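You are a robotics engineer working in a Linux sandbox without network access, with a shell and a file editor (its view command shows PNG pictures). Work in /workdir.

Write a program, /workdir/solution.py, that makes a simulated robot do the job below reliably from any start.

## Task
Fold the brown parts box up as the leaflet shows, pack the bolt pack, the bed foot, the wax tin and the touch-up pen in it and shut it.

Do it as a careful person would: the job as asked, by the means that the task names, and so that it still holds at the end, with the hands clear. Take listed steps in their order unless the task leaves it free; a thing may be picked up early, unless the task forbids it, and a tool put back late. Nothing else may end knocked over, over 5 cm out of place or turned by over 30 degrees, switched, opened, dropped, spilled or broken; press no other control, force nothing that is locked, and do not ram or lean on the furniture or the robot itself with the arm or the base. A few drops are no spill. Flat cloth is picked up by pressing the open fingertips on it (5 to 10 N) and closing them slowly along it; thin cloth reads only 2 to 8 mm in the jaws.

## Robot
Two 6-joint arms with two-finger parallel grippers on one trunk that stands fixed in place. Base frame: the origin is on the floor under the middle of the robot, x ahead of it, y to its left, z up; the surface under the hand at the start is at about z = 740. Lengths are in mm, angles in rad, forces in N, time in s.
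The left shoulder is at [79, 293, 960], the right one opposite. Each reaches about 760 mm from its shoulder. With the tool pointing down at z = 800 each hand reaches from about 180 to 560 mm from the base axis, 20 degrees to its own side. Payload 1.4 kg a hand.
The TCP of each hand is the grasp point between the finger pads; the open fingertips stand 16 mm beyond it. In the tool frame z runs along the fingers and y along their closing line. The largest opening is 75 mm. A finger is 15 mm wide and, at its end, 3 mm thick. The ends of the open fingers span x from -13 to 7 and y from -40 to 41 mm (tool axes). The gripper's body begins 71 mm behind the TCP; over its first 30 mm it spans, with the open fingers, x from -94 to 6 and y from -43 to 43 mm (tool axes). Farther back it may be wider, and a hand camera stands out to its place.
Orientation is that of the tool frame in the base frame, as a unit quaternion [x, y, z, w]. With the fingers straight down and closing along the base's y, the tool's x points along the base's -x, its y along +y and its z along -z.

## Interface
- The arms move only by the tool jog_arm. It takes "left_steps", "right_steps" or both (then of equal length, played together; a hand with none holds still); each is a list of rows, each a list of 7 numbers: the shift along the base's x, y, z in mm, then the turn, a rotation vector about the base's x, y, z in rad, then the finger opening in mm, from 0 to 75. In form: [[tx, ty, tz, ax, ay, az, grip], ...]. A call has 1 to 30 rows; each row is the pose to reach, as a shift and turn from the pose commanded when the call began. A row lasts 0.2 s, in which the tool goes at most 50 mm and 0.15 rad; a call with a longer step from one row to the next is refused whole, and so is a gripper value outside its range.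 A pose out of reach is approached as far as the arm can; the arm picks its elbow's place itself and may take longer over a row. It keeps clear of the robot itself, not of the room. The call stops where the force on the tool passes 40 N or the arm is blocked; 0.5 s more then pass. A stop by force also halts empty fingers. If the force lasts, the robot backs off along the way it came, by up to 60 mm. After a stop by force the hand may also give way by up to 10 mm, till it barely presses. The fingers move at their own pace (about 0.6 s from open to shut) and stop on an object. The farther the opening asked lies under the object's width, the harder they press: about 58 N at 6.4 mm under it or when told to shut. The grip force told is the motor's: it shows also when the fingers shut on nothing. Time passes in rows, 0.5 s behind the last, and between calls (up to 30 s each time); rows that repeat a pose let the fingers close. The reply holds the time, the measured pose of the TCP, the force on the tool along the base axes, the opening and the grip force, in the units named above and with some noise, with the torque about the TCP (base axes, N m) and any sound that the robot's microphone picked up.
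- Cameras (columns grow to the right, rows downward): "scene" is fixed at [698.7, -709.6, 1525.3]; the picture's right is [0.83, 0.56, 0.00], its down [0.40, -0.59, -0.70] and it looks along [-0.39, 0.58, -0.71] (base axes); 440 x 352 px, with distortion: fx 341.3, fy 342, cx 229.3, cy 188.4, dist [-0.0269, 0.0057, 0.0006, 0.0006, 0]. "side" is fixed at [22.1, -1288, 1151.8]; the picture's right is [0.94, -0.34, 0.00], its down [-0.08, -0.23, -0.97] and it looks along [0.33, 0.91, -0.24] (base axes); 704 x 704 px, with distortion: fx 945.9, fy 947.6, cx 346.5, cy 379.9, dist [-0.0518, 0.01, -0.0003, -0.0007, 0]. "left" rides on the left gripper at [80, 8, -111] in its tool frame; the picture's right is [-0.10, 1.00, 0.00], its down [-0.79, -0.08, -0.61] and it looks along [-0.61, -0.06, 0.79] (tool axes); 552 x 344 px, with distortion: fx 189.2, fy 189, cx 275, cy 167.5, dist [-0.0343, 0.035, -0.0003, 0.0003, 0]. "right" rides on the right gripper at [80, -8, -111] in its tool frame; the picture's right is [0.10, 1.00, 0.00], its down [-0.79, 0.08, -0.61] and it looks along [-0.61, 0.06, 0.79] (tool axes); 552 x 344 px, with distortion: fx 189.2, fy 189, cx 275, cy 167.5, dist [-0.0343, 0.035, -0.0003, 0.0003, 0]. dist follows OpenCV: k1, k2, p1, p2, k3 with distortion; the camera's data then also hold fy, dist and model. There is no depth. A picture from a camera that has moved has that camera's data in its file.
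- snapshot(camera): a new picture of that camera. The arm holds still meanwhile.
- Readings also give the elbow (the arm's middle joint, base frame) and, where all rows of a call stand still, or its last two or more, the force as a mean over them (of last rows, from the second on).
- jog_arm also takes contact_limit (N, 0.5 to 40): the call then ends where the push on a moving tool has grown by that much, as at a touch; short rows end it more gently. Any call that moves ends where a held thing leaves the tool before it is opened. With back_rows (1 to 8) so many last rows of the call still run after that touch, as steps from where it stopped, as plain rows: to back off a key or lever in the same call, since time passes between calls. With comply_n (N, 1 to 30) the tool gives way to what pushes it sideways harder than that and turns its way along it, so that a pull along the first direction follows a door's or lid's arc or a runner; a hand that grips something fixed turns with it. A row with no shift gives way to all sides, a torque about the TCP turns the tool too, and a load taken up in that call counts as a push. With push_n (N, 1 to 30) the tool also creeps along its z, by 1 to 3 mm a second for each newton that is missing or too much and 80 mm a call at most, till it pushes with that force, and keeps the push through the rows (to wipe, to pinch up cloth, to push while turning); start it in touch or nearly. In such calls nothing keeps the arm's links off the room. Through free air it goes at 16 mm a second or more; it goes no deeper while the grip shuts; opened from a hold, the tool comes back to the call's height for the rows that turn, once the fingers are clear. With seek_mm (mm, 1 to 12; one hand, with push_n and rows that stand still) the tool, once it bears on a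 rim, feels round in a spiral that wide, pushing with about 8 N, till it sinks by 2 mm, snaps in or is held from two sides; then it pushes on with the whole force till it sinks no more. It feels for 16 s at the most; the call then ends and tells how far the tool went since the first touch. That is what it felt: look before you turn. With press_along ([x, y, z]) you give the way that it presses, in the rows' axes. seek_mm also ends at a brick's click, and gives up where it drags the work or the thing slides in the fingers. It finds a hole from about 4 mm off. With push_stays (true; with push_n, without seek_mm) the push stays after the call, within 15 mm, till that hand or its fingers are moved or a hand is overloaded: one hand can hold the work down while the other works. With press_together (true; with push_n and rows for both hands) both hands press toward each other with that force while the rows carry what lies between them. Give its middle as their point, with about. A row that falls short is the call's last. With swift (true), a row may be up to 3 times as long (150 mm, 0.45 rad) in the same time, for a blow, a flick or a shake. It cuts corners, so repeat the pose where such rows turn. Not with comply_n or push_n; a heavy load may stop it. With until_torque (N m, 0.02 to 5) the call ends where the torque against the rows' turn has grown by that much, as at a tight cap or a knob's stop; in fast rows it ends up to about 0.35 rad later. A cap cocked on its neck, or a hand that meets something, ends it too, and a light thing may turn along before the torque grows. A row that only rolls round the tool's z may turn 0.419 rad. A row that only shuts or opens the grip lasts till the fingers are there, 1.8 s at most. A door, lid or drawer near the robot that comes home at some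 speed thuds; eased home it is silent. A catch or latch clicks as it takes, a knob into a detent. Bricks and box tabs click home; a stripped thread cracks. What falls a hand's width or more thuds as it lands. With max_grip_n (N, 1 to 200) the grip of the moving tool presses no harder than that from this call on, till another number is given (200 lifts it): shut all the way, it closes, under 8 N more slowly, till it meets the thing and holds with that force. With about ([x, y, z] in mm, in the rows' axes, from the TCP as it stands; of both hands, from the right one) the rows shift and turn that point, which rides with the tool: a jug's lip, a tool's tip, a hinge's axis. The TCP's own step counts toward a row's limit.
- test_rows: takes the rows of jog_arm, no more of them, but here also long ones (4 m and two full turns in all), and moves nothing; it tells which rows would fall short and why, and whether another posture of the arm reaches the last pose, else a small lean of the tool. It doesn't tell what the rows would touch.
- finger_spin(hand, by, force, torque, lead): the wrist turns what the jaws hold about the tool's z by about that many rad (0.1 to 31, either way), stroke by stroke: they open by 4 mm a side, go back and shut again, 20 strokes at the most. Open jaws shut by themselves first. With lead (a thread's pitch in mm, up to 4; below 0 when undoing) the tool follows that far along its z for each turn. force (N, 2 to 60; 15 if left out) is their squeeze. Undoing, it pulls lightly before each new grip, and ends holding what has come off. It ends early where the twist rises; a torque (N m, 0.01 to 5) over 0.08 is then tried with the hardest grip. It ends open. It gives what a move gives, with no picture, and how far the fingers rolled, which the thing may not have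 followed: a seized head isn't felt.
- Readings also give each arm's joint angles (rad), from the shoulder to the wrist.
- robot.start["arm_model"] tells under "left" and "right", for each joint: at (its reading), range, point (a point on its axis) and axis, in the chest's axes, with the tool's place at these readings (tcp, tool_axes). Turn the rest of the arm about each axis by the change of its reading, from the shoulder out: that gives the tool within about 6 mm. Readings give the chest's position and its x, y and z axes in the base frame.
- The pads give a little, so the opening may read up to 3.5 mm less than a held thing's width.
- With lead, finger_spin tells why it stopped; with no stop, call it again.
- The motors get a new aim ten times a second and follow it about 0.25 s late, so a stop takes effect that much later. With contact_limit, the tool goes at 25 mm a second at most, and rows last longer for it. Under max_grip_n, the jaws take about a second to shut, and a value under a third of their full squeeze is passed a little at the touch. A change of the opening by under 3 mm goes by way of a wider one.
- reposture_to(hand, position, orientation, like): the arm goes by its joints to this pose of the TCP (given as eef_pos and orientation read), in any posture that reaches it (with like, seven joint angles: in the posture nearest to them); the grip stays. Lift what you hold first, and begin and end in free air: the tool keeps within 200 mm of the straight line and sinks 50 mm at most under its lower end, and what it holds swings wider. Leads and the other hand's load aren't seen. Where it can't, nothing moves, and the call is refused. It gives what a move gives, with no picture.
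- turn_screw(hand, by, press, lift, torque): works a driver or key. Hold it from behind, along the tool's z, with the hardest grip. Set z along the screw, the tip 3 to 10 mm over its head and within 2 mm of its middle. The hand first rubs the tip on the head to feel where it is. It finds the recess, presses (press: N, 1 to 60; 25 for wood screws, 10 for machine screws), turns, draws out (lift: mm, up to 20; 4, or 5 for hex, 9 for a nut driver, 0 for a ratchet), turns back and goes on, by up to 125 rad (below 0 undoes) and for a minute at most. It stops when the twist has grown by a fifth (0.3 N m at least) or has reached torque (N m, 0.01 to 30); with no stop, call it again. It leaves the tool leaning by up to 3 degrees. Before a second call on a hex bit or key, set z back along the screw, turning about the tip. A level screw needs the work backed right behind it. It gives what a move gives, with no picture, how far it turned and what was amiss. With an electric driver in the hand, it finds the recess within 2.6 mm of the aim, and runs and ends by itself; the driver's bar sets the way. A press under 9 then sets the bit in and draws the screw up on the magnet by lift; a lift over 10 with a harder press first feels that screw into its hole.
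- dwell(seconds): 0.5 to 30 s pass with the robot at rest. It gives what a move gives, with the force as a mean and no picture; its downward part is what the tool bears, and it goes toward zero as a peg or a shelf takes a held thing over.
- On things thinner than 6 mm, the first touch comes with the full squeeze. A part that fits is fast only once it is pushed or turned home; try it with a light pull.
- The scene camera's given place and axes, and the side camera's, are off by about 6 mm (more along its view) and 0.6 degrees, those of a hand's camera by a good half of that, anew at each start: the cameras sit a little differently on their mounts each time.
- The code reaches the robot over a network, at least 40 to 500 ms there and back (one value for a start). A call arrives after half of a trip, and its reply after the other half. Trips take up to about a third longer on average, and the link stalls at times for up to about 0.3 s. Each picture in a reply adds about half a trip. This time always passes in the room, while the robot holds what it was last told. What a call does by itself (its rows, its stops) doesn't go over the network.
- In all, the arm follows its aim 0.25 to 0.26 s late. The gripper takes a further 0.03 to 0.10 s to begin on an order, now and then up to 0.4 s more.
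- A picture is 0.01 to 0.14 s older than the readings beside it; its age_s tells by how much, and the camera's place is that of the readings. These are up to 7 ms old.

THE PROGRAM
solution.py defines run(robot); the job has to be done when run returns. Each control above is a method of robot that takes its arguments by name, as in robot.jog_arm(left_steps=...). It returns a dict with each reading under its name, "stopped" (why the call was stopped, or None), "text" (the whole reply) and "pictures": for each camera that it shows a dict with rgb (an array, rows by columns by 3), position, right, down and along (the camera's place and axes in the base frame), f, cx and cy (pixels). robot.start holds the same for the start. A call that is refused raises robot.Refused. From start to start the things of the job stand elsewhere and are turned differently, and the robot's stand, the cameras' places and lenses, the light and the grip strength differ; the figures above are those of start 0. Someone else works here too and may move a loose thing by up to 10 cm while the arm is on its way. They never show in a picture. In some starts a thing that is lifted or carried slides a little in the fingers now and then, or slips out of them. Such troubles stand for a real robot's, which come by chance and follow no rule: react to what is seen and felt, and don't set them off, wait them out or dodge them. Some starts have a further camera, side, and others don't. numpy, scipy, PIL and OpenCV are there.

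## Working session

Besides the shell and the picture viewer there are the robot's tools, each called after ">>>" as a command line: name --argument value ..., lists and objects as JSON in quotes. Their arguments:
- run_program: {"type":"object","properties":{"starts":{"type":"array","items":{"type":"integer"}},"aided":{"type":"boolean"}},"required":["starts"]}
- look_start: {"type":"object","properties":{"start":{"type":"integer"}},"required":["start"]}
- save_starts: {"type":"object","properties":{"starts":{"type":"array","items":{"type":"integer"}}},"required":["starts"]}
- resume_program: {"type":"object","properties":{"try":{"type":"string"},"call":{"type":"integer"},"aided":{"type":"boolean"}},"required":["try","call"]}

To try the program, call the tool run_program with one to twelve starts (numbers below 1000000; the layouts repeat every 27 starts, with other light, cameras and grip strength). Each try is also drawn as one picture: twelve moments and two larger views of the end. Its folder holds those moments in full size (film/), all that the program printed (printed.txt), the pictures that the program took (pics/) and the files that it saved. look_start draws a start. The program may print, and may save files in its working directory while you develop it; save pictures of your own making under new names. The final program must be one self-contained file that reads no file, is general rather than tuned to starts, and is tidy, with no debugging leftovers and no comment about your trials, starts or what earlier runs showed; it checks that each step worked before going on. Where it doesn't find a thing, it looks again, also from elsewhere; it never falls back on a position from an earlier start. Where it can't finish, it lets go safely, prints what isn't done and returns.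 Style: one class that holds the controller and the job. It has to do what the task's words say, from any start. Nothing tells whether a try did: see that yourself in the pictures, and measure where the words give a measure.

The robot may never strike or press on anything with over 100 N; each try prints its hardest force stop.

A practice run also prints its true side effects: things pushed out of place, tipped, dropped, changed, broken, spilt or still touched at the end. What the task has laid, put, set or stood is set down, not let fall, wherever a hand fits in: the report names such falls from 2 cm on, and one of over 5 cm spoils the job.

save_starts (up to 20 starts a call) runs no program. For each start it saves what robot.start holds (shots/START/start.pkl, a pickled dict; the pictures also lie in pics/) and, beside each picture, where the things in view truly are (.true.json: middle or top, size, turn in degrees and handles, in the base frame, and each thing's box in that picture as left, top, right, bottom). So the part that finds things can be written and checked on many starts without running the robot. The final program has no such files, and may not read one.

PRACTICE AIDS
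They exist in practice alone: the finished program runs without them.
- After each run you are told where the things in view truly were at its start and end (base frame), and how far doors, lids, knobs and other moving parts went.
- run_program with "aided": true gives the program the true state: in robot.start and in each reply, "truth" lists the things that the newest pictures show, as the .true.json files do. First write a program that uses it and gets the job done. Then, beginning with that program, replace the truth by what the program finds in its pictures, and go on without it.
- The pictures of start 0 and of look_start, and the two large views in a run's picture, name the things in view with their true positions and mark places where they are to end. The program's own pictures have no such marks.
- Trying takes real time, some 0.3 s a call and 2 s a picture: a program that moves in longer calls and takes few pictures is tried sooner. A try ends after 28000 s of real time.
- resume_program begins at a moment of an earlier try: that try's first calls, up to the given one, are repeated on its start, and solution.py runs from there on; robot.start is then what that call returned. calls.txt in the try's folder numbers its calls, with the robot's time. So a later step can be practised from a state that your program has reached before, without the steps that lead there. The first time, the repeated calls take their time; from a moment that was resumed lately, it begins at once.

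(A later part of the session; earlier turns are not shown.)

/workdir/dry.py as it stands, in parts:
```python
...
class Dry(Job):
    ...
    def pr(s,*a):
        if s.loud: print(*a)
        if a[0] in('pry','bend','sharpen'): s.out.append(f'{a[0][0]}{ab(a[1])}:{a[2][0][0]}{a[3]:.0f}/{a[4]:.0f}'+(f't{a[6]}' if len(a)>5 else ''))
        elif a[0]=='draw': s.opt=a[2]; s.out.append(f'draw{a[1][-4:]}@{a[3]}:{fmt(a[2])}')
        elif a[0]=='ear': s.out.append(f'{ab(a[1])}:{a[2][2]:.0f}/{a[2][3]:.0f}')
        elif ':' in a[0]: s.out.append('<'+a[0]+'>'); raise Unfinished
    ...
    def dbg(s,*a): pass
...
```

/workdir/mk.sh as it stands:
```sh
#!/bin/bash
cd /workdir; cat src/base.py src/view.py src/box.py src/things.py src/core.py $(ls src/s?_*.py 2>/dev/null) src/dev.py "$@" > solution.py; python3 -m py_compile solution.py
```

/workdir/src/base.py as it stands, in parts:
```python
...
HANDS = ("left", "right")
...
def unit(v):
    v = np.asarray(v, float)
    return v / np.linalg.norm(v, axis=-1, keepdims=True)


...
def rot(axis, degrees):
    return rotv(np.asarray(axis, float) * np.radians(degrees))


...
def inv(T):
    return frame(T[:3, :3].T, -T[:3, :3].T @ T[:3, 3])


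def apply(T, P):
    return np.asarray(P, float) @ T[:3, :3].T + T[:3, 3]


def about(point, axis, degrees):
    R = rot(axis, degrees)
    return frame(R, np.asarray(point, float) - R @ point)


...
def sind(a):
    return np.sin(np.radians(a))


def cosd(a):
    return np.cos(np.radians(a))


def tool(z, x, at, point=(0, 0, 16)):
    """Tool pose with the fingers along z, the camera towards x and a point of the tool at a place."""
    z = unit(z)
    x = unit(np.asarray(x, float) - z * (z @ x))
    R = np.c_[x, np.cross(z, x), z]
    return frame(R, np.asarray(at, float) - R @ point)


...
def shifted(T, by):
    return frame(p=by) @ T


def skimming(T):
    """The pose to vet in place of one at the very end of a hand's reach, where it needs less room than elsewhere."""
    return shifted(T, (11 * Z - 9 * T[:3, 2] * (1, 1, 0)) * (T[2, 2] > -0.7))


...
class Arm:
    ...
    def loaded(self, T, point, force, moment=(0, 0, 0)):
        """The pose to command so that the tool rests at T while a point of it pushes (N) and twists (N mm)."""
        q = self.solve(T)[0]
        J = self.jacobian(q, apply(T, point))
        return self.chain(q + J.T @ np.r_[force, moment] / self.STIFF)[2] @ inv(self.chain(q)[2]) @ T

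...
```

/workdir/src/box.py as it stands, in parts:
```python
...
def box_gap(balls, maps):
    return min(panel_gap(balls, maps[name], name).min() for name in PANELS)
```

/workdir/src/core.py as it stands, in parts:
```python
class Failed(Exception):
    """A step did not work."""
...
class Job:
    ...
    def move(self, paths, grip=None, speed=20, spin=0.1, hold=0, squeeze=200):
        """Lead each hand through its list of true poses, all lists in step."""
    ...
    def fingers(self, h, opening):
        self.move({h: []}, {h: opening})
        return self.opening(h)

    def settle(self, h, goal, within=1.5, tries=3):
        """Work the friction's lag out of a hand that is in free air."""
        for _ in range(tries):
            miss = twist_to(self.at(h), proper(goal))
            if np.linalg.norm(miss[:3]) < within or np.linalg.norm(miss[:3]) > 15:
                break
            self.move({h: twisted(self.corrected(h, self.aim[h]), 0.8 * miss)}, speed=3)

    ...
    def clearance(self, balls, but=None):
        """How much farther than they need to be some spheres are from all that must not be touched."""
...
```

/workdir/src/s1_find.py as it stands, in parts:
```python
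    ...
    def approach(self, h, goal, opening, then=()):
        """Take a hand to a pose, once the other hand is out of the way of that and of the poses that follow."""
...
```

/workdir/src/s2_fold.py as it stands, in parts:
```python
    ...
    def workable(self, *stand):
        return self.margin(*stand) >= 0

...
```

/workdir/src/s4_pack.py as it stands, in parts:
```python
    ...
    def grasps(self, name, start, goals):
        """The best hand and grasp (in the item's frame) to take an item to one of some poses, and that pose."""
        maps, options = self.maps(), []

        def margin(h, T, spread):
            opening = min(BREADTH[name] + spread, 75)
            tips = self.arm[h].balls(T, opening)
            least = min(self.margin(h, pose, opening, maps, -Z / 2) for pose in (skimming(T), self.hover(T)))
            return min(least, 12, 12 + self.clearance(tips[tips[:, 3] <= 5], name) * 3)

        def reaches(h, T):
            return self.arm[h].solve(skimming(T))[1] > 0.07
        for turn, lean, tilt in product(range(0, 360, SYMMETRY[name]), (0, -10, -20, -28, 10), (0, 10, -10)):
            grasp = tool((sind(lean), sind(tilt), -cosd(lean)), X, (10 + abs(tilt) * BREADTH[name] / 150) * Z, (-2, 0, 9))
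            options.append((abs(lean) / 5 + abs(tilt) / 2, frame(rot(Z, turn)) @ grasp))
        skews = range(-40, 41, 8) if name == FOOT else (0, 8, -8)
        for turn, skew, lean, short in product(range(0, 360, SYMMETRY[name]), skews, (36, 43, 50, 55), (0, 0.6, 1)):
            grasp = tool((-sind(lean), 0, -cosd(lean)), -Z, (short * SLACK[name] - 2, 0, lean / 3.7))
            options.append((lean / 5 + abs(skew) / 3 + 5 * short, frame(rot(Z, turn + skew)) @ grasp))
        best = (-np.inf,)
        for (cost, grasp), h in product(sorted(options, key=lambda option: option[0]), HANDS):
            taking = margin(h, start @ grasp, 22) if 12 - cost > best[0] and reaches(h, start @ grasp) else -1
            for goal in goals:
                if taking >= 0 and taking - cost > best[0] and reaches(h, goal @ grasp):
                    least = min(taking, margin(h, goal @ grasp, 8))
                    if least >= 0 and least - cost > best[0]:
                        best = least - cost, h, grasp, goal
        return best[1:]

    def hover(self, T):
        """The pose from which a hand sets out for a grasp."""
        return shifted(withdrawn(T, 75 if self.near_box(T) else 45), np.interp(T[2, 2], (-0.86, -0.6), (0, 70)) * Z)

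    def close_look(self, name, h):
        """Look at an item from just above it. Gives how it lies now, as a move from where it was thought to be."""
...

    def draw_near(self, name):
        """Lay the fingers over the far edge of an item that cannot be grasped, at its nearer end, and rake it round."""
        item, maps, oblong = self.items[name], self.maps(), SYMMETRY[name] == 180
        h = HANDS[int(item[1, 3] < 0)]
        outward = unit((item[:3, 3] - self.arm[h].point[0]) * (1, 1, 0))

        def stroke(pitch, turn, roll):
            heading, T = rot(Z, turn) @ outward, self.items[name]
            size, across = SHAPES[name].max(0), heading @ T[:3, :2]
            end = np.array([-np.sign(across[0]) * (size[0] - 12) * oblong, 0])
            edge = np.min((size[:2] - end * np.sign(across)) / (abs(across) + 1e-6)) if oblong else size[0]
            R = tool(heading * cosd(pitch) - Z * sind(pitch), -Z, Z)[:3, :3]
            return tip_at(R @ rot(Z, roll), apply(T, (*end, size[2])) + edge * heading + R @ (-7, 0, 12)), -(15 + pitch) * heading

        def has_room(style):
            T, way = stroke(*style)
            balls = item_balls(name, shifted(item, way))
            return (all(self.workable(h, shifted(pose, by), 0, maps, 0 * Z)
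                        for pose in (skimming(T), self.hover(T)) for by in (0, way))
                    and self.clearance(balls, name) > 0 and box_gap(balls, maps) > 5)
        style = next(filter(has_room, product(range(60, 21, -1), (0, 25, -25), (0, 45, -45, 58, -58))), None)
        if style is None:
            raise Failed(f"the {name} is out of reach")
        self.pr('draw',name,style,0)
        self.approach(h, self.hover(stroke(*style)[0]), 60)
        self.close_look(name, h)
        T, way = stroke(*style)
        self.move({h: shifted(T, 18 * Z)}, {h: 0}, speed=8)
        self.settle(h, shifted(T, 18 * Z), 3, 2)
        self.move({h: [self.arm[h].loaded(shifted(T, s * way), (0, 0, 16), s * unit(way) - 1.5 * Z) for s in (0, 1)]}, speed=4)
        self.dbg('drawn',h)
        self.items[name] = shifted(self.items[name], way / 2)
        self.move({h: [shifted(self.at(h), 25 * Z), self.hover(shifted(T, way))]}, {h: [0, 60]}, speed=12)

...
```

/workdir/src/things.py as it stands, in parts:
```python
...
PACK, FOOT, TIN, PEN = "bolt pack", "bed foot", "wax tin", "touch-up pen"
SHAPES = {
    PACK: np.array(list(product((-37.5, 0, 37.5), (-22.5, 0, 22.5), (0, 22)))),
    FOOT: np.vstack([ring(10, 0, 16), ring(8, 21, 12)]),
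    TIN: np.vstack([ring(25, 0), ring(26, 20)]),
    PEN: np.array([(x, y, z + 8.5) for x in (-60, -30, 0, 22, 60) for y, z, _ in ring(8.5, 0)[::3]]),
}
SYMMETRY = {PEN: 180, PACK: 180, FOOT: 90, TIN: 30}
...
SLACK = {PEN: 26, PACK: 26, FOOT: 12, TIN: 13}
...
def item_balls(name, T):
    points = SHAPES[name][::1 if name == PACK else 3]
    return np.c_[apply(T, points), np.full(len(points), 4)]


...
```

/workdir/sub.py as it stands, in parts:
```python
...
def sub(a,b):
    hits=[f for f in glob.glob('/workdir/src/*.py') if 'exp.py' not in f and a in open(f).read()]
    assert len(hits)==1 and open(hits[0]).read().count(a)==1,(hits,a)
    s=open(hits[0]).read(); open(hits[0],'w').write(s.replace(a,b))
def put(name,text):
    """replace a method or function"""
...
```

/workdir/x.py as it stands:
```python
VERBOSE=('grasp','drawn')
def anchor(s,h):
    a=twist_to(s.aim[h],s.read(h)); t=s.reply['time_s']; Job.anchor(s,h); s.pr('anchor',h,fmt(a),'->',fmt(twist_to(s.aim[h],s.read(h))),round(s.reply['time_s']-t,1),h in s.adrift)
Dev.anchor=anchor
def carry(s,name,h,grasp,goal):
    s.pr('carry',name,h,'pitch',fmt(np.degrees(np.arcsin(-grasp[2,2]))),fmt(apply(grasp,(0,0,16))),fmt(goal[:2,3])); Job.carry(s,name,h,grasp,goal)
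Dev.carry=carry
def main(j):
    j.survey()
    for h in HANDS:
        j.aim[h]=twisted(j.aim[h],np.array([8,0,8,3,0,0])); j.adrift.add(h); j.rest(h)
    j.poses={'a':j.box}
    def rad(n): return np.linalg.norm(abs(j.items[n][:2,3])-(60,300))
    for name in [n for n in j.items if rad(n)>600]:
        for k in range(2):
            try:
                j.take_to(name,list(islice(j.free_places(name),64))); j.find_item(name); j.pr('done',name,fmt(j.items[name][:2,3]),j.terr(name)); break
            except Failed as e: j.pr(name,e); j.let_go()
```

```bash
cd /workdir && cat raw.py; python3 raw.py 80.8:43,55,66,120 80.10:46 80.23:48 80.7:48 80.1:46 80.8:135; cat src/things.py
```

```text
# raw.py 78.116:698,703 78.131:750 -> v/a.png
from util import *
ims=[]
for a in sys.argv[1:]:
    run,ns=a.split(':'); F=picfiles(rdir(run))
    for n in map(int,ns.split(',')):
        k=min(F,key=lambda m:abs(m-n)); im=cv2.resize(cv2.imread(F[k])[...,::-1].copy(),(552,344)); cv2.putText(im,f'{run} {k}',(5,20),0,.6,(255,0,0),2); ims.append(im)
sheet(ims,min(3,len(ims)))


def table_grid(cell, height=0):
    """A grid of points over all of the table that could be in reach."""
    return np.stack(np.meshgrid(np.arange(0, 950, cell), np.arange(-850, 850, cell), [TABLE + height],
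                                indexing="ij"), -1)[:, :, 0]


def seen_at(view, image, points):
    """The values of an image of a view at points of the room, and which of these are in sight."""
    pixels = view.project(points)
    return view.sample(image, pixels), view.shows(pixels) & (view.sample(view.hidden, pixels) == 0)


def find_leaflet(views):
    """The pose of the leaflet's face: x along its foot, y up the sheet, z towards the reader."""
    drawings = [(-151, 214), (-55, 217), (50, 223), (155, 226), (-151, 140), (-50, 134), (42, 131), (151, 140),
                (-120, 50), (-90, 50), (99, 60), (99, 30)]
    paper = [(-185, 45), (-20, 45), (30, 45), (175, 45), (20, 280), (150, 280), (-110, 185), (-5, 185),
             (85, 185), (-115, 105), (-10, 105), (190, 95)]
    pattern = np.r_[-np.ones(len(drawings)), np.ones(len(paper))]
    points = np.c_[drawings + paper, 0 * pattern]
    feet = table_grid(12)[37:, 35:-25].reshape(-1, 3)
    best = (-np.inf, None)
    for yaw in range(-40, 41, 5):
        R, score = rot(Z, yaw - 90) @ rot(X, 60), 0
        for view in views:
            blue, seen = seen_at(view, view.log[..., 2], feet[:, None] + points @ R.T)
            seen &= (unit(view.pose[:3, 3] - feet) @ R[:, 2] > 0.2)[:, None]
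            a, b = (seen * (v - ((seen * v).sum(1) / (seen.sum(1) + 1e-6))[:, None]) for v in (blue, pattern))
            match = (a * b).sum(1) / np.sqrt(((a * a).sum(1) + 0.3) * ((b * b).sum(1) + 3))
            score = score + seen.sum(1) * (np.maximum(match, 0) ** 3 - 0.1)
        if score.max() > best[0]:
            best = score.max(), frame(R, feet[score.argmax()])
    return best[1]


def table_colour(views):
    """The bare table's colour (logarithms) in pictures of one camera."""
    grid = table_grid(10)[35:65, 30:-40]
    colours = np.vstack([colour[seen] for colour, seen in (seen_at(view, view.log, grid) for view in views)])
    if len(colours) < 50:
        return np.full(3, 4.9)
    warmth = colours[:, 0] - colours[:, 2]
    return np.median(colours[warmth <= np.percentile(warmth, 35)], 0)


def table_bounds(views):
    """The x of the table's near edge and the y of the wall at its left end."""
    grid, dark, yellow = table_grid(5), 0, 0
    for view in views:
        colour, seen = seen_at(view, view.log - view.white, grid)
        wall = colour[..., 1] - colour[..., 2] > 0.9
        card = ~wall & (colour[..., 0] - colour[..., 2] > 0.4)
        dark = dark + seen * ~card * np.where(wall | (colour[..., 1] < -0.6), 1.0, -1.0)
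        yellow = yellow + seen * np.where(wall, 1.0, -1.0)
    edge = np.cumsum(dark[:110, 70:250].sum(1) + 0.01).argmax()
    wall = np.cumsum(yellow[70:150, 210:].sum(0) - 0.01).argmin() + 210
    return grid[edge, 0, 0] + 3, grid[0, wall, 1] + 3


def ring(radius, height, corner=0):
    """Points round a circle, or round a square with rounded corners."""
    ways = np.array([(cosd(a), sind(a)) for a in np.arange(7.5, 360, 15)])
    return np.c_[radius * ways + corner * np.sign(ways), np.full(len(ways), height)]


PACK, FOOT, TIN, PEN = "bolt pack", "bed foot", "wax tin", "touch-up pen"
SHAPES = {
    PACK: np.array(list(product((-37.5, 0, 37.5), (-22.5, 0, 22.5), (0, 22)))),
    FOOT: np.vstack([ring(10, 0, 16), ring(8, 21, 12)]),
    TIN: np.vstack([ring(25, 0), ring(26, 20)]),
    PEN: np.array([(x, y, z + 8.5) for x in (-60, -30, 0, 22, 60) for y, z, _ in ring(8.5, 0)[::3]]),
}
SYMMETRY = {PEN: 180, PACK: 180, FOOT: 90, TIN: 30}
LAYOUT = {PACK: (48, 0, 90), FOOT: (-46, -33, 0), TIN: (-46, 36, 0), PEN: (3, 0, 90)}
SLACK = {PEN: 26, PACK: 26, FOOT: 12, TIN: 13}
BREADTH = {PEN: 17, PACK: 45, FOOT: 52, TIN: 52}


def item_balls(name, T):
    points = SHAPES[name][::1 if name == PACK else 3]
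    return np.c_[apply(T, points), np.full(len(points), 4)]


def item_colour(view, name):
    """Which pixels have the colour of an item; of the pen, that of its barrel."""
    red, green, blue = np.moveaxis(view.log - view.white, 2, 0)
    red, blue = red - green, blue - green
    if name == PACK:
        return blue - red > 0.35
    if name == TIN:
        return (red < -0.1) & (red + blue < -0.3)
    return red > 0.5


def foot_sightings(view, level):
    """Each pose at which a light felt pad shows on a dark brown block, with a weight for how well it was seen."""
    def mean(T, points, image):
        return np.mean(seen_at(view, image, apply(T, [points]))[0][0], 0)

    def outline(T):
        hull = cv2.convexHull(np.float32(view.project(apply(T, SHAPES[FOOT]))))[:, 0]
        rim = np.linspace(hull, np.roll(hull, 1, 0), 7) - hull.mean(0)
        inside, outside = (view.sample(view.traits[..., 1], hull.mean(0) + scale * rim) for scale in (0.91, 1.09))
        return np.average(np.minimum(outside - inside, 0.4).mean(0), weights=np.linalg.norm(rim[0] - rim[-1], axis=1) + 0.01)
    grid = table_grid(2.5, level + 22 - TABLE)[60:, 40:-40]
    felt = view.log @ np.float32([0, 1.6, -0.6])
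    plan, seen = seen_at(view, felt, grid)
    radius = 2.5 * np.hypot(*np.mgrid[-8:9, -8:9])
    contrast = (cv2.erode(plan * seen, np.uint8(radius < 6))
                - cv2.dilate(cv2.erode(plan, np.uint8(radius < 3)), np.uint8(abs(radius - 18) < 1.2)))
    for spot in grid[(contrast > 0.17) & (contrast == cv2.dilate(contrast, np.ones((15, 15), np.uint8)))]:
        T = max((frame(p=spot + (x, y, -22)) for x, y in product(range(-4, 5), repeat=2)),
                key=lambda T: mean(T, ring(10, 22), felt) - mean(T, ring(16, 21), felt))
        T = max((T @ frame(rot(Z, turn)) for turn in range(0, 90, 3)), key=outline)
        red, green, blue = mean(T, ring(19, 21), view.log) - view.white
        if red - green > 0.1 and green < -0.4 and outline(T) > 0.08:
            in_sight = seen_at(view, view.hidden, apply(T, [SHAPES[FOOT]]))[1].mean()
            yield T, in_sight ** 4 * view.focal[0] / np.linalg.norm(spot - view.pose[:3, 3])


def sightings(view, name, level=TABLE):
    """Each pose in which an item's shape fits a patch of its colour, with a weight for how well it was seen."""
    mask = cv2.morphologyEx((item_colour(view, name) & (view.hidden == 0)).astype(np.uint8), cv2.MORPH_CLOSE,
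                            np.ones((3, 3), np.uint8))
    covered = cv2.dilate(view.hidden, np.ones((5, 5), np.uint8))
    shape, ways = SHAPES[name][SHAPES[name][:, 0] < 40], ring(1, 0)[:, :2]
    for patch in cv2.findContours(mask, cv2.RETR_EXTERNAL, cv2.CHAIN_APPROX_NONE)[0]:
        hull = cv2.convexHull(patch)[:, 0].astype(float)
        if len(patch) < 16:
            continue
        outline = view.on_level(hull, level + 10)
        middle = (outline.min(0) + outline.max(0)) / 2
        pixel = np.linalg.norm(middle - view.pose[:3, 3]) / view.focal[0]
        if not (35 < np.linalg.norm(np.ptp(outline, axis=0)) < 220 and 150 < middle[0] < 930 and abs(middle[1]) < 750):
            continue
        extremes = hull[(hull @ ways.T).argmax(0)]
        free = view.shows(extremes, 2) & (view.sample(covered, extremes[None])[0] == 0)

        def pose(x):
            return frame(rot(Z, x[2]), (x[0], x[1], level))

        def misfit(x):
            off = (view.project(apply(pose(x), shape)) @ ways.T).max(0) - (extremes * ways).sum(1) + x[3]
            return np.r_[np.where(free, off, np.minimum(off, 0)), 1.5 * x[3]]
        fit = min((least_squares(misfit, [*middle[:2], yaw, 0], max_nfev=12) for yaw in (0, 60, 120)),
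                  key=lambda fit: fit.cost)
        T = pose(fit.x)

        def light(points):
            return seen_at(view, view.log[..., 0], apply(T, [points]))[0][0]
        if name == PEN and light([(42, 0, 9)]) > light([(-80, 0, 9)]):
            T = T @ about((-19, 0, 0), Z, 180)
        error = np.sqrt(2 * fit.cost / max(free.sum(), 1)) / (0.8 + 1.6 / pixel)
        if error < 1 and free.mean() > 0.5:
            yield T, (1.2 - error) * free.mean() ** 4 / pixel


def best_sighting(views, name, level=TABLE, expected=None):
    """The pose of an item that the pictures agree on best and the weight of its best view, or None and 0."""
    seen = [sighting for view in views
            for sighting in (foot_sightings(view, level) if name == FOOT else sightings(view, name, level))]
    votes = seen + [(expected, 0.5)] * (expected is not None)
    support = [weight + sum(w ** 0.5 for U, w in votes if np.linalg.norm(U[:3, 3] - T[:3, 3]) < 40) for T, weight in seen]
    return seen[np.argmax(support)] if seen else (None, 0)
```

View /workdir/v/a.png

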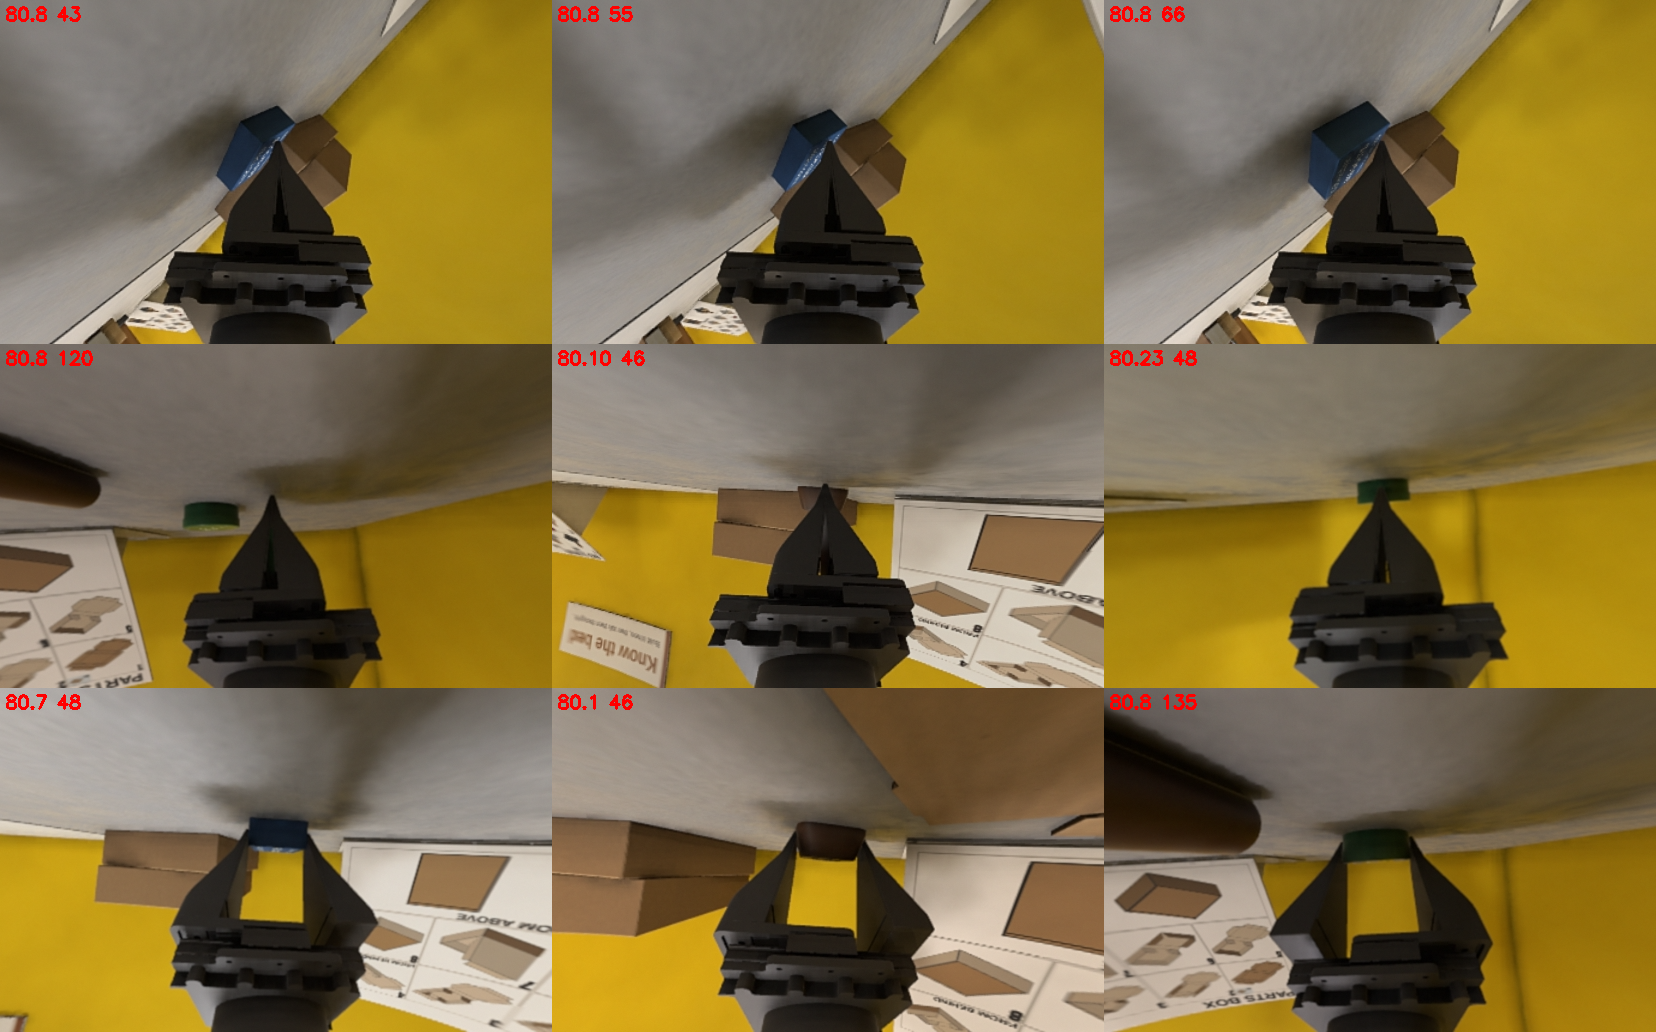

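```bash
cd /workdir && cat sub.py && cat src/s1_find.py && sed -n 1,75p src/s2_fold.py && cat dry.py
```

```text
import glob
def sub(a,b):
    hits=[f for f in glob.glob('/workdir/src/*.py') if 'exp.py' not in f and a in open(f).read()]
    assert len(hits)==1 and open(hits[0]).read().count(a)==1,(hits,a)
    s=open(hits[0]).read(); open(hits[0],'w').write(s.replace(a,b))
def put(name,text):
    """replace a method or function"""
    import re
    pad='    ' if text.startswith('    ') or not text else ''
    hits=[f for f in glob.glob('/workdir/src/*.py') if not f.endswith(('exp.py','dev.py')) and f'\n{pad}def {name}(' in open(f).read()]
    assert len(hits)==1,(hits,name)
    s=open(hits[0]).read(); a=s.index(f'\n{pad}def {name}(')+1
    m=re.search(r'\n\n+(?=%s)'%(r'    [^ \n]|[^ \n]' if pad else r'[^ \n]'),s[a:]); b=a+m.start()+1 if m else len(s)
    open(hits[0],'w').write(s[:a]+text+s[b:] if text else s[:a-1]+s[b:])

    # Finding things

    @property
    def front_hand(self):
        """The hand on the side of the box's front wall."""
        return HANDS[int(np.linalg.det(self.box) > 0)]

    @property
    def lid_hand(self):
        return other_hand(self.front_hand)

    def search_box(self, views, guess, turns):
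        """Match the box's outline, turned from a guess by these angles, with what is card-coloured on the table."""
        cell = 5
        grid, scores = table_grid(cell), 0
        for view in views:
            warmth, seen = seen_at(view, view.traits[..., 0] - (view.white[0] - view.white[2]), grid)
            votes, matches = seen * np.where(warmth > 0.28, 1.0, -1.0), []
            for turn in turns:
                shape, maps = np.zeros((165, 165), np.uint8), self.maps(about(guess[:3, 3], Z, turn) @ guess)
                for name, (_, _, _, outline) in PANELS.items():
                    ways = apply(maps[name], np.c_[outline, 0 * outline[:, 0]]) - view.pose[:3, 3]
                    shadow = view.pose[:3, 3] + ways * (TABLE - view.pose[2, 3]) / np.minimum(ways[:, 2:], -20)
                    corners = (shadow - guess[:3, 3])[:, 1::-1] / cell + 82
                    cv2.fillConvexPoly(shape, (16 * corners).astype(np.int32), 1, shift=4)
                pattern = 2.0 * shape - cv2.dilate(shape, np.ones((11, 11), np.uint8))
                matches.append(cv2.filter2D(votes.astype(np.float32), -1, pattern, borderType=cv2.BORDER_CONSTANT))
            scores = scores + np.array(matches)
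        turn, *place = np.unravel_index(scores.argmax(), scores.shape)
        return frame(rot(Z, turns[turn]) @ guess[:3, :3], grid[tuple(place)])

    def gaze(self, h, lean, camera, target, distance=170):
        """A pose to look at a place on the table from; y counts towards the hand's own side."""
        own = (1, 1 if h == "left" else -1, 1)
        return tool(np.multiply([*lean, -1], own), np.multiply([*camera, 0], own),
                    np.multiply([*target, TABLE], own), (-10, 0, distance))

    def rest(self, h, clear_of=(), only_if_needed=False, via=None):
        """Take a hand to a place from which it overlooks the box, clear of some poses of the other hand."""
        o, maps = other_hand(h), self.box is not None and self.maps()
        other = np.vstack([self.arm[o].balls(T, 75) for T in (self.at(o), *clear_of)])
        if only_if_needed and self.room(h, self.at(h), self.opening(h), maps, other + (0, 0, 0, 22)) > 0:
            return
        places = [self.gaze(h, *place) for place in (
            ((0.15, -0.5), (-1, 1), (400, 130), 250), ((0.15, -0.5), (-1, 0), (400, 130), 250),
            ((0.1, -0.4), (-1, 0.3), (340, 200), 250), ((0.3, -0.3), (-1, 0), (340, 230), 290),
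            ((0.1, -0.4), (-1, 0), (340, 260), 230), ((0.2, -0.1), (-1, 0), (290, 300), 270),
            ((0.1, -0.1), (-1, -0.3), (250, 350), 200), ((0.6, -0.2), (-1, 0), (430, 250), 380))]
        rooms = [min(self.room(h, T, 75, maps, other), 25) for T in places]
        for index in np.argsort(np.negative(rooms), kind="stable")[:3]:
            for opening in (75, self.grip[h]):
                with suppress(Cramped):
                    self.travel(h, places[index], opening, via)
                    return opening == 75 or self.fingers(h, 75)
        if gap(self.arm[h].balls(self.at(h), self.opening(h)), other) < 35:
            raise Cramped(f"the {h} hand found no place to wait")

    def rest_both(self):
        for h in sorted(HANDS, key=lambda h: abs(self.at(h)[1, 3])):
            with suppress(Failed):
                self.rest(h)

    def survey(self):
        """Find everything, and learn from pictures of the blank how far the arms and cameras are off."""
        views = self.look(*self.fixed, *HANDS)
        self.find_bounds(views)
        self.rest_both()
        for h in HANDS:
            for pose in (((0, -0.8), (0, 1), (380, -20)), ((0.6, -0.6), (0.5, 1), (500, 20)),
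                         ((0.1, -0.1), (-1, 0.3), (370, 110)), ((0.7, -0.2), (-1, -0.6), (460, 90))):
                with suppress(Cramped):
                    self.travel(h, self.gaze(h, *pose))
                views += self.look(h)
            self.rest(h)
        views += self.look(*self.fixed, *HANDS)
        self.find_bounds(views)
        box = self.search_box(views, frame(p=TABLE * Z), range(0, 360, 4))
        self.box = box if box[0, 0] > 0 else box * (-1, 1, 1, 1)
        self.fit(views, learn=True)
        self.find_bounds(views)
        self.leaflet = find_leaflet(views)
        for name in SHAPES:
            T, _ = best_sighting(views, name)
            if T is not None:
                self.items[name] = T

    def find_bounds(self, views):
        for camera in {view.camera for view in views}:
            self.white[camera] = table_colour([view for view in views if view.camera == camera])
        for view in views:
            view.white = self.white[view.camera]
        self.edge, self.wall = table_bounds(views)

    def agreement(self, views, **angles):
        """How many more of the box's edge points are found than missed, if its creases stand at these angles."""
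        maps = self.maps(**angles)
        return sum(card_edges(view, view.pose, maps, np.full(len(RIM), 4))[4].sum() for view in views)

    def looseness(self, names=()):
        """How far each crease that can still move may be off; the named ones have just been worked on."""
        loose = {**{name: 4 for name, angle in self.angles.items() if abs(angle) > 3}, **dict.fromkeys(names, 12)}
        return {name: spread for name, spread in loose.items() if not (self.locked and name in TRAY)}

    def update(self, views, names=(), lift=0):
        """Fit the box to pictures, trying all angles for the named creases. Gives the share of its edges found."""
        before = self.box, self.angles
        share, changed = self.fit(views, lift=lift, **self.looseness(names)), False
        for name in names:
            shapes = [{name: angle} for angle in range(-16, 121, 8)] + CURLS * (name == "front" and self.angles["top"] > 20)
            shape = max(shapes, key=lambda shape: self.agreement(views, **shape))
            if self.agreement(views, **shape) > self.agreement(views) + 8:
                self.angles.update(shape)
                changed = True
        if changed:
            share = self.fit(views, lift=lift, **self.looseness(names))
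        if share < 0.6 or min(self.angles.values()) < -35:
            self.box, self.angles = before
            return min(share, 0.5)
        return share

    def glance(self, *names, lift=0):
        return self.update(self.look(*self.fixed, *HANDS), names, lift)

    def observe(self, *names):
        """Look at the box afresh; the named creases may have moved by much. If it is not there, search for it."""
        box, angles = self.box, self.angles
        if self.glance(*names) < 0.7:
            self.let_go()
            self.rest_both()
            views, found = self.look(*self.fixed, *HANDS), []
            leaning = [dict(angles, back=back, lid=lid) for back, lid in ((35, 15), (35, 45), (60, 50))]
            for shape in [angles, self.seen] + leaning * ("lid" in names):
                self.angles = dict(shape)
                for guess in (box, self.search_box(views, box, range(-60, 61, 4))):
                    with self.supposing(guess):
                        found.append((self.update(views, names), self.box, self.angles))
            _, self.box, self.angles = max(found, key=lambda state: state[0])
        self.seen = dict(self.angles)

    def confirm(self, h):
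        """Just before a hand touches the box, see that it is still there, and trim the hand's aim by what is seen."""
        views, box, ahead = self.look(h), self.box, (0, 0, 60)
        with self.supposing(box):
            share = self.fit(views, 5, 1, 2, **self.looseness())
            miss = apply(box @ inv(self.box) @ views[0].pose @ inv(self.mount[h]), ahead) - apply(self.at(h), ahead)
        self.pr('con',h[0],f'{share:.2f}',fmt(miss))
        if share > 0.6 and np.linalg.norm(miss) < 14:
            self.trim[h] = self.trim.get(h, 0) + np.r_[miss, 0, 0, 0]
        elif self.glance() < 0.6 or np.linalg.norm(twist_to(self.at(h), self.box @ inv(box) @ self.at(h))) > 6:
            raise Failed("the box is no longer where it was")

    def near_box(self, T):
        return (abs(apply(inv(self.box), T[:3, 3])[:2]) < (90, 95)).all()

    def sight(self, name, views):
        """Note where an item is, if these pictures show it. Gives how well it was seen."""
        T, weight = best_sighting(views, name, TABLE, self.items.get(name))
        if T is not None and self.near_box(T):
            T, weight = best_sighting(views, name, TABLE + 3, T)
        if T is not None:
            self.items[name] = T
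        return weight

    def find_item(self, name):
        """Look for an item, first from where the hands are and then all over the table."""
        if self.sight(name, self.look(*self.fixed, *HANDS)):
            return
        left_first = name in self.items and self.items[name][1, 3] > 0
        for h in HANDS[::1 if left_first else -1]:
            for place in (((0.1, 0), (-0.3, -1), (400, 300), 190), ((0.8, 0), (0, -1), (620, 280), 220),
                          ((0.5, -0.4), (0, 1), (520, 60), 240), ((0, -0.2), (-1, 0), (330, 60), 240)):
                try:
                    self.approach(h, self.gaze(h, *place), 75)
                except Failed:
                    continue
                if self.sight(name, self.look(h, *self.fixed)):
                    return
            self.rest(h)
        self.items.pop(name, None)
        raise Failed(f"the {name} is nowhere to be seen")

    def approach(self, h, goal, opening, then=()):
        """Take a hand to a pose, once the other hand is out of the way of that and of the poses that follow."""
        self.rest(other_hand(h), [goal, *then], only_if_needed=True)
        try:
            self.travel(h, goal, opening)
        except Cramped:
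            self.rest(h)
            self.fingers(h, opening)
            self.travel(h, goal, opening)

    # Folding a panel with one hand

    def astride(self, name, style, roll, out=0, up=0, back=0, box=None):
        """A pose with a finger to either side of a panel's crease, rolled about the crease.

        The style holds the hand, the side of its camera, its lean along the crease and its place along it.
        The fingertips stand out and up from the crease in the rolled axes, and back from it on the parent panel.
        """
        _, camera, lean, along = style
        parent, point, way, _ = PANELS[name]
        axis = np.cross(way, Z)
        R = rot(axis, roll)
        tips = point + along * axis - back * way + R @ (out * way + (up + 7 * abs(sind(lean))) * Z)
        return self.maps(box)[parent] @ tool(R @ (axis * sind(lean) - Z * cosd(lean)), camera * axis, tips, (-1, 0, 16))

    def loaded(self, h, T, place, force, moment=(0, 0, 0)):
        """What to command for a hand at T to push at a place in the room."""
        return self.arm[h].loaded(T, apply(inv(T), place), force, moment)

    def crease(self, name, along=0):
        """A point of a panel's crease, the axis that folds it and the way in which it lies when flat."""
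        parent, point, way, _ = PANELS[name]
        T = self.maps()[parent]
        return apply(T, point + along * np.cross(way, Z)), np.cross(T[:3, :3] @ way, T[:3, 2]), T[:3, :3] @ way

    def margin(self, h, T, opening, maps, force, touched=(), other=None):
        """The least margin of an arm that stands at a pose and pushes with a force, only its fingers near the card."""
        arm = self.arm[h]
        reach = 200 * (arm.solve(T)[1] - 0.07)
        if reach < 0:
            return reach - 100
        balls, pressed = arm.balls(T, opening), arm.loaded(T, (0, 0, 16), force)
        bulk, aimed = balls[balls[:, 3] > 5], arm.balls(pressed, opening)
        margins = [reach, 200 * (arm.solve(pressed)[1] - 0.06), lowest(bulk) - 5,
                   self.clearance(bulk), stand_gap(aimed) - 4]
        if other is not None:
            margins += [gap(balls, other[0]) - 20, gap(aimed, other[1]) - 30]
        if min(margins) >= 0:
            touched = WALL if "front" in touched else touched
            margins += [panel_gap(bulk, maps[name], name).min() - 7 for name in PANELS if name not in touched]
        return min(margins)

    def workable(self, *stand):
        return self.margin(*stand) >= 0

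    def stance(self, h, liked, stands, beside=(), alone=False):
        """The orientation nearest to a liked one in which a hand has room in all the stands that a task needs."""
        o = other_hand(h)
        poses = [[*beside] + [now] * (not alone) for now in (self.at(o), self.aim[o])]
        other = [np.vstack([self.arm[o].balls(T, self.opening(o)) for T in some]) for some in poses if some] or None
        best = (-np.inf, None)
        for turn in TURNS:
            R, cost, least = rot(X, turn[0]) @ rot(Y, turn[1]) @ liked @ rot(Z, turn[2]), turn[3] / 6, 15
            if least - cost < best[0]:
                break
            for stand in stands(R):
                least = min(least, self.margin(h, *stand, other))
                if least < 0 or least - cost < best[0]:
                    break
            else:
                best = least - cost, R
        if best[1] is None:
            raise Cramped(f"the {h} hand has no room")
        self.pr('stance',h,f'{best[0]:.0f}','z',fmt(best[1][:,2],1),'cam',fmt(best[1][:,0],1))
        return best[1]

    def styles(self, name, hands=HANDS):
        """All ways to stand astride a panel, each with a cost."""
        places = PLACES.get(name, (0, -45, 45))
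        liked = places[self.attempt % len(places)]
        return [(abs(style[2]) / 6 + abs(style[3] - liked) / 30, style)
                for style in product(hands, (1, -1), (0, -15, 15, -30, 30, -45, 45), places)]

    def ranked(self, name, fits, high, hands=HANDS):
import os; os.environ['OMP_NUM_THREADS']=os.environ['OPENBLAS_NUM_THREADS']='1'
from util import *
class Fake:
    class Refused(Exception): pass
    truth={}; n=0
    def __init__(s,st): s.start=st; s.T={h:readpose(st,h) for h in HANDS}; s.g=dict.fromkeys(HANDS,75.); s.t=0; s.thick=5; s.warn=set()
    def reply(s,text=''):
        r=dict(stopped=None,text=text,time_s=s.t); s.n+=1
        for h in HANDS: r.update({h+'_eef_pos':s.T[h][:3,3],h+'_orientation':Rot.from_matrix(s.T[h][:3,:3]).as_quat(),h+'_joint angles':0,h+'_opening':max(s.g[h],s.thick)})
        return r
    def dwell(s,seconds): s.t+=seconds; return s.reply()
    def reposture_to(s,**k): return s.reply()
    def jog_arm(s,left_steps,right_steps,**kw):
        T0=dict(s.T); s.t+=.2*len(left_steps)+.8
        for rows in zip(left_steps,right_steps):
            B=[]
            for h,r in zip(HANDS,rows):
                assert 0<=r[6]<=75
                s.T[h]=twisted(T0[h],np.r_[r[:3],np.degrees(r[3:6])]); s.g[h]=r[6]; B.append(ARM[h].balls(s.T[h],r[6]))
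                if ARM[h].solve(s.T[h])[1]<0: s.warn.add('OOR'+h[0])
                if stand_gap(B[-1])<0: s.warn.add('stand'+h[0])
                if s.j.leaflet_gap(B[-1])<-15: s.warn.add('leaf'+h[0])
                if (B[-1][:,1]+B[-1][:,3]).max()>s.j.wall-10: s.warn.add('wall')
            if gap(*B)<10: s.warn.add('arms')
        return s.reply()
class Dry(Job):
    loud=False
    def pr(s,*a):
        if s.loud: print(*a)
        if a[0] in('pry','bend','sharpen'): s.out.append(f'{a[0][0]}{ab(a[1])}:{a[2][0][0]}{a[3]:.0f}/{a[4]:.0f}'+(f't{a[6]}' if len(a)>5 else ''))
        elif a[0]=='draw': s.opt=a[2]; s.out.append(f'draw{a[1][-4:]}@{a[3]}:{fmt(a[2])}')
        elif a[0]=='ear': s.out.append(f'{ab(a[1])}:{a[2][2]:.0f}/{a[2][3]:.0f}')
        elif ':' in a[0]: s.out.append('<'+a[0]+'>'); raise Unfinished
    def mark(s,w):
        if s.robot.warn: s.out.append(f'!{s.what}:{s.robot.warn}'); s.robot.warn=set()
        s.what=w; s.clicks+=2*w.startswith('locking')
    def dbg(s,*a): pass
    terr=observe=confirm=find_item=close_look=look=dbg
    trim={}; locked=False; adrift=set()
    def glance(s,*a,**k): return 1
    def skip(s): s.box=s.poses['back']; s.angles={n:0 if n in('base','back','lid') else 88 for n in PANELS}
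    def carry(s,n,h,g,goal): s.out.append(f'{n[-4:]}>{fmt(goal[:2,3])}'); s.robot.thick=BREADTH[n]; super().carry(n,h,g,goal); s.robot.thick=5
def layout(i):
    f=f'v/lay{i}.pkl'
    if not os.path.exists(f):
        s=start(i); j=Job(Fake(s)); V=[]; T=truth(i)
        for c in ('scene','left','right','side'):
            v=View(s['pictures'][c]); v.camera=c
            for h in HANDS: v.hide_fingers(j.mount[h],75) if h==c else v.hide_balls(j.arm[h].balls(j.at(h),75))
            V.append(v)
        j.find_bounds(V[:3]); j.leaflet=find_leaflet(V); o,R=boxframe(T); j.box=frame(R,o)*(np.sign(R[0,0]),1,1,1)
        j.items={n:frame(rot(Z,T[n]['yaw']+90*(n==PEN)),[*T[n]['centre'][:2],740]) for n in SHAPES}
        s.pop('pictures'); pickle.dump({k:v for k,v in j.__dict__.items() if k not in('robot','arm')},open(f,'wb'))
    j=Dry.__new__(Dry); j.__dict__.update(pickle.load(open(f,'rb'))); j.arm=ARM; j.robot=Fake(j.reply); j.robot.j=j; j.out=[]; j.what=''; return j
def go(j,stages):
    try:
        for h in sorted(HANDS,key=lambda h:abs(j.at(h)[1,3])): j.rest(h)
        for st in stages: st()
    except (Failed,Unfinished) as e: j.out.append(f'GAVE UP {e}')
    j.mark(''); return ' '.join(j.out)
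if __name__=='__main__':
    for i in map(int,sys.argv[1:]):
        j=layout(i); t=time.time(); S=list(j.stages().values())[1:int(os.environ.get('STOP',99))]
        if os.environ.get('LATE'): S[1:5]=[j.skip]
        o=go(j,S); print(i,o,f't={j.robot.t:.0f} n={j.robot.n} cpu={time.time()-t:.0f}',flush=True)
```

```bash
cd /workdir && python3 - <<'E'
from sub import *
put('draw_near','''    def draw_near(self, name):
        """Sweep an item that is too far off to be grasped aslant towards the robot, with the edge of the fingers."""
        item, maps = self.items[name], self.maps()
        h = HANDS[int(item[1, 3] < 0)]
        outward = unit((item[:3, 3] - self.arm[h].point[0]) * (1, 1, 0))

        def stroke(slant, side, pitch):
            heading, way = (rot(Z, side * turn) @ outward for turn in (slant, slant + 90))
            middle = self.items[name][:3, 3]
            behind = np.min((apply(self.items[name], SHAPES[name]) - middle) @ way) - 22
            T = tool(heading * cosd(pitch) - Z * sind(pitch), way, middle + behind * way + 15 * heading + 7 * Z)
            return [about(middle - 230 * heading, Z, side * turn) @ T for turn in range(0, 31, 5)]

        def has_room(style):
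            path = stroke(*style)
            balls = np.vstack([item_balls(name, T @ inv(path[1]) @ item) for T in path[2:]])
            return (all(self.workable(h, shifted(skimming(T), -5 * Z), 0, maps, 0 * Z)
                        for end in path[::3] for T in (shifted(end, 0 * Z), self.hover(end)))
                    and self.clearance(balls) > -12 and box_gap(balls, maps) > 5)
        del self.items[name]
        style = next(filter(has_room, product(range(45, 9, -3), (1, -1), range(44, 17, -2))), None)
        self.items[name] = item
        if style is None:
            raise Failed(f"the {name} is out of reach")
''')
E
python3 - <<'E'
import sys; sys.path.insert(0,'/workdir')
from sub import *
put('draw_near','''    def draw_near(self, name):
        """Sweep an item that is too far off to be grasped aslant towards the robot, with the edge of the fingers."""
        item, maps = self.items.pop(name), self.maps()
        h = HANDS[int(item[1, 3] < 0)]
        outward = unit((item[:3, 3] - self.arm[h].point[0]) * (1, 1, 0))

        def stroke(item, slant, side, pitch):
            heading, way = (rot(Z, side * turn) @ outward for turn in (slant, slant + 90))
            behind = np.min(SHAPES[name] @ item[:3, :3].T @ way) - 22
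            T = tool(heading * cosd(pitch) - Z * sind(pitch), way, item[:3, 3] + behind * way + 15 * heading + 7 * Z)
            return [about(item[:3, 3] - 230 * heading, Z, side * turn) @ T for turn in range(0, 31, 5)]

        def has_room(style):
            path = stroke(item, *style)
            balls = np.vstack([item_balls(name, T @ inv(path[1]) @ item) for T in path[2:]])
            return (all(self.workable(h, pose, 0, maps, 0 * Z) for T in path[::3]
                        for pose in (shifted(skimming(T), -5 * Z), self.hover(T)))
                    and self.clearance(balls) > -10 and box_gap(balls, maps) > 5)
        style = next(filter(has_room, product(range(45, 9, -3), (1, -1), range(44, 17, -2))), None)
        self.items[name] = item
        if style is None:
            raise Failed(f"the {name} is out of reach")
        self.pr('draw',name,style,0)
        self.approach(h, self.hover(stroke(item, *style)[0]), 0)
        self.close_look(name, h)
        path = stroke(self.items[name], *style)
        self.move({h: shifted(path[0], 22 * Z)}, speed=10)
        self.settle(h, shifted(path[0], 22 * Z), 3, 2)
        self.move({h: [self.arm[h].loaded(T, (0, 0, 16), -Z) for T in path]}, speed=6)
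        self.dbg('drawn',h)
        self.items[name] = path[-1] @ inv(path[1]) @ self.items[name]
        self.move({h: [path[-2], self.hover(path[-2])]}, speed=12)
''')
sub('''        skews = range(-40, 41, 8) if name == FOOT else (0, 8, -8)
        for turn, skew, lean, short in product(range(0, 360, SYMMETRY[name]), skews, (36, 43, 50, 55), (0, 0.6, 1)):
            grasp = tool((-sind(lean), 0, -cosd(lean)), -Z, (short * SLACK[name] - 2, 0, lean / 3.7))''','''        for turn, skew, lean, short in product(range(0, 360, SYMMETRY[name]), (0, 8, -8), (36, 43, 50, 55), (0, 0.6, 1)):
            grasp = tool((-sind(lean), 0, -cosd(lean)), -Z, (short * SLACK[name] - 7, 0, lean / 3.7))''')
sub('SLACK = {PEN: 26, PACK: 26, FOOT: 12, TIN: 13}','SLACK = {PEN: 30, PACK: 30, FOOT: 6, TIN: 2}')
E
cat util.py | head -30; ./mk.sh x.py; for l in 7 8 10 23 1 11 4; do echo $l; done | xargs -P2 -I{} sh -c 'STOP=8 LATE=1 python3 dry.py {}'
```

```text
import numpy as np, cv2, json, pickle
def proj(c,P):
    P=np.asarray(P,float); d=P-np.asarray(c['position'])
    z=d@np.asarray(c['along']); x=d@np.asarray(c['right'])/z; y=d@np.asarray(c['down'])/z
    k1,k2,p1,p2,k3=c.get('dist',[0]*5); r2=x*x+y*y; f=1+k1*r2+k2*r2*r2+k3*r2**3
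    xd=x*f+2*p1*x*y+p2*(r2+2*x*x); yd=y*f+p1*(r2+2*y*y)+2*p2*x*y
    u=c['f']*xd+c['cx']; v=c.get('fy',c['f'])*yd+c['cy']
    u=np.where(z>1,u,-1e4)
    return np.stack([u,v],-1)
def truth(i):
    T={}
    for c in ['scene','left','right','side']:
        for t in json.load(open(f'shots/{i}/pics/000_{c}.true.json'))['things']: T[t['name']]=t
    return T
def start(i): return pickle.load(open(f'shots/{i}/start.pkl','rb'))
def boxframe(T):
    b=T['brown parts box']; c=np.array(b['centre'],float)
    ref={'lid flap':(0,351.7),'lid':(0,239.2),'inner wall':(0,-179.5),'wall top':(0,-151.2),'front wall':(0,-122.1),'back wall':(0,122.3),'left side':(-117.3,0),'right side':(117.3,0),'left lid wing':(-107.2,242.6),'right lid wing':(107.2,242.6),'left front ear':(-117,-122.5),'right front ear':(117,-122.5),'left back ear':(-117,121.7),'right back ear':(117,121.7)}
    A=[(0,0)];B=[c[:2]]
    for n,p in ref.items():
        if 'brown parts box '+n in T: A.append(p);B.append(T['brown parts box '+n]['centre'][:2])
    A=np.array(A,float);B=np.array(B,float);a=A-A.mean(0);bb=B-B.mean(0)
    th=np.arctan2((a[:,0]*bb[:,1]-a[:,1]*bb[:,0]).sum(),(a*bb).sum())
    R=np.array([[np.cos(th),-np.sin(th),0],[np.sin(th),np.cos(th),0],[0,0,1]])
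    o=np.r_[B.mean(0)-R[:2,:2]@A.mean(0),740]
    return o,R
import sys,glob
exec(open('/workdir/src/base.py').read())
def loadrun(R):
    if isinstance(R,int): R=glob.glob(f'/workdir/runs/{R:03d}_*')[0]
8 foot>420,-460  pen>510,410 <packing the bolt pack: the bolt pack is out of reach> GAVE UP  t=112 n=49 cpu=8
7  pen>510,410 pack>451,-25 foot>357,-58  tin>357,11  pen>406,-25 t=220 n=98 cpu=10
10 pack>420,-460  pen>600,260 pack>461,-25 <packing the bed foot: the bed foot is out of reach> GAVE UP  t=150 n=66 cpu=9
23 pack>450,-460 foot>360,-460 pack>433,-25 foot>339,-58 <packing the wax tin: the wax tin is out of reach> GAVE UP  t=179 n=81 cpu=9
11 foot>450,-460 pack>570,-400 pack>433,-25 foot>339,-58  tin>339,11  pen>388,-25 t=254 n=112 cpu=20
1 pack>480,-460  pen>390,440 pack>433,-25 foot>480,-460 foot>339,-58  tin>339,11  pen>388,-25 t=273 n=127 cpu=23
4 pack>360,-460  pen>510,410 pack>433,-25 foot>339,-58  tin>600,170  tin>339,11  pen>388,-25 t=274 n=126 cpu=29
```

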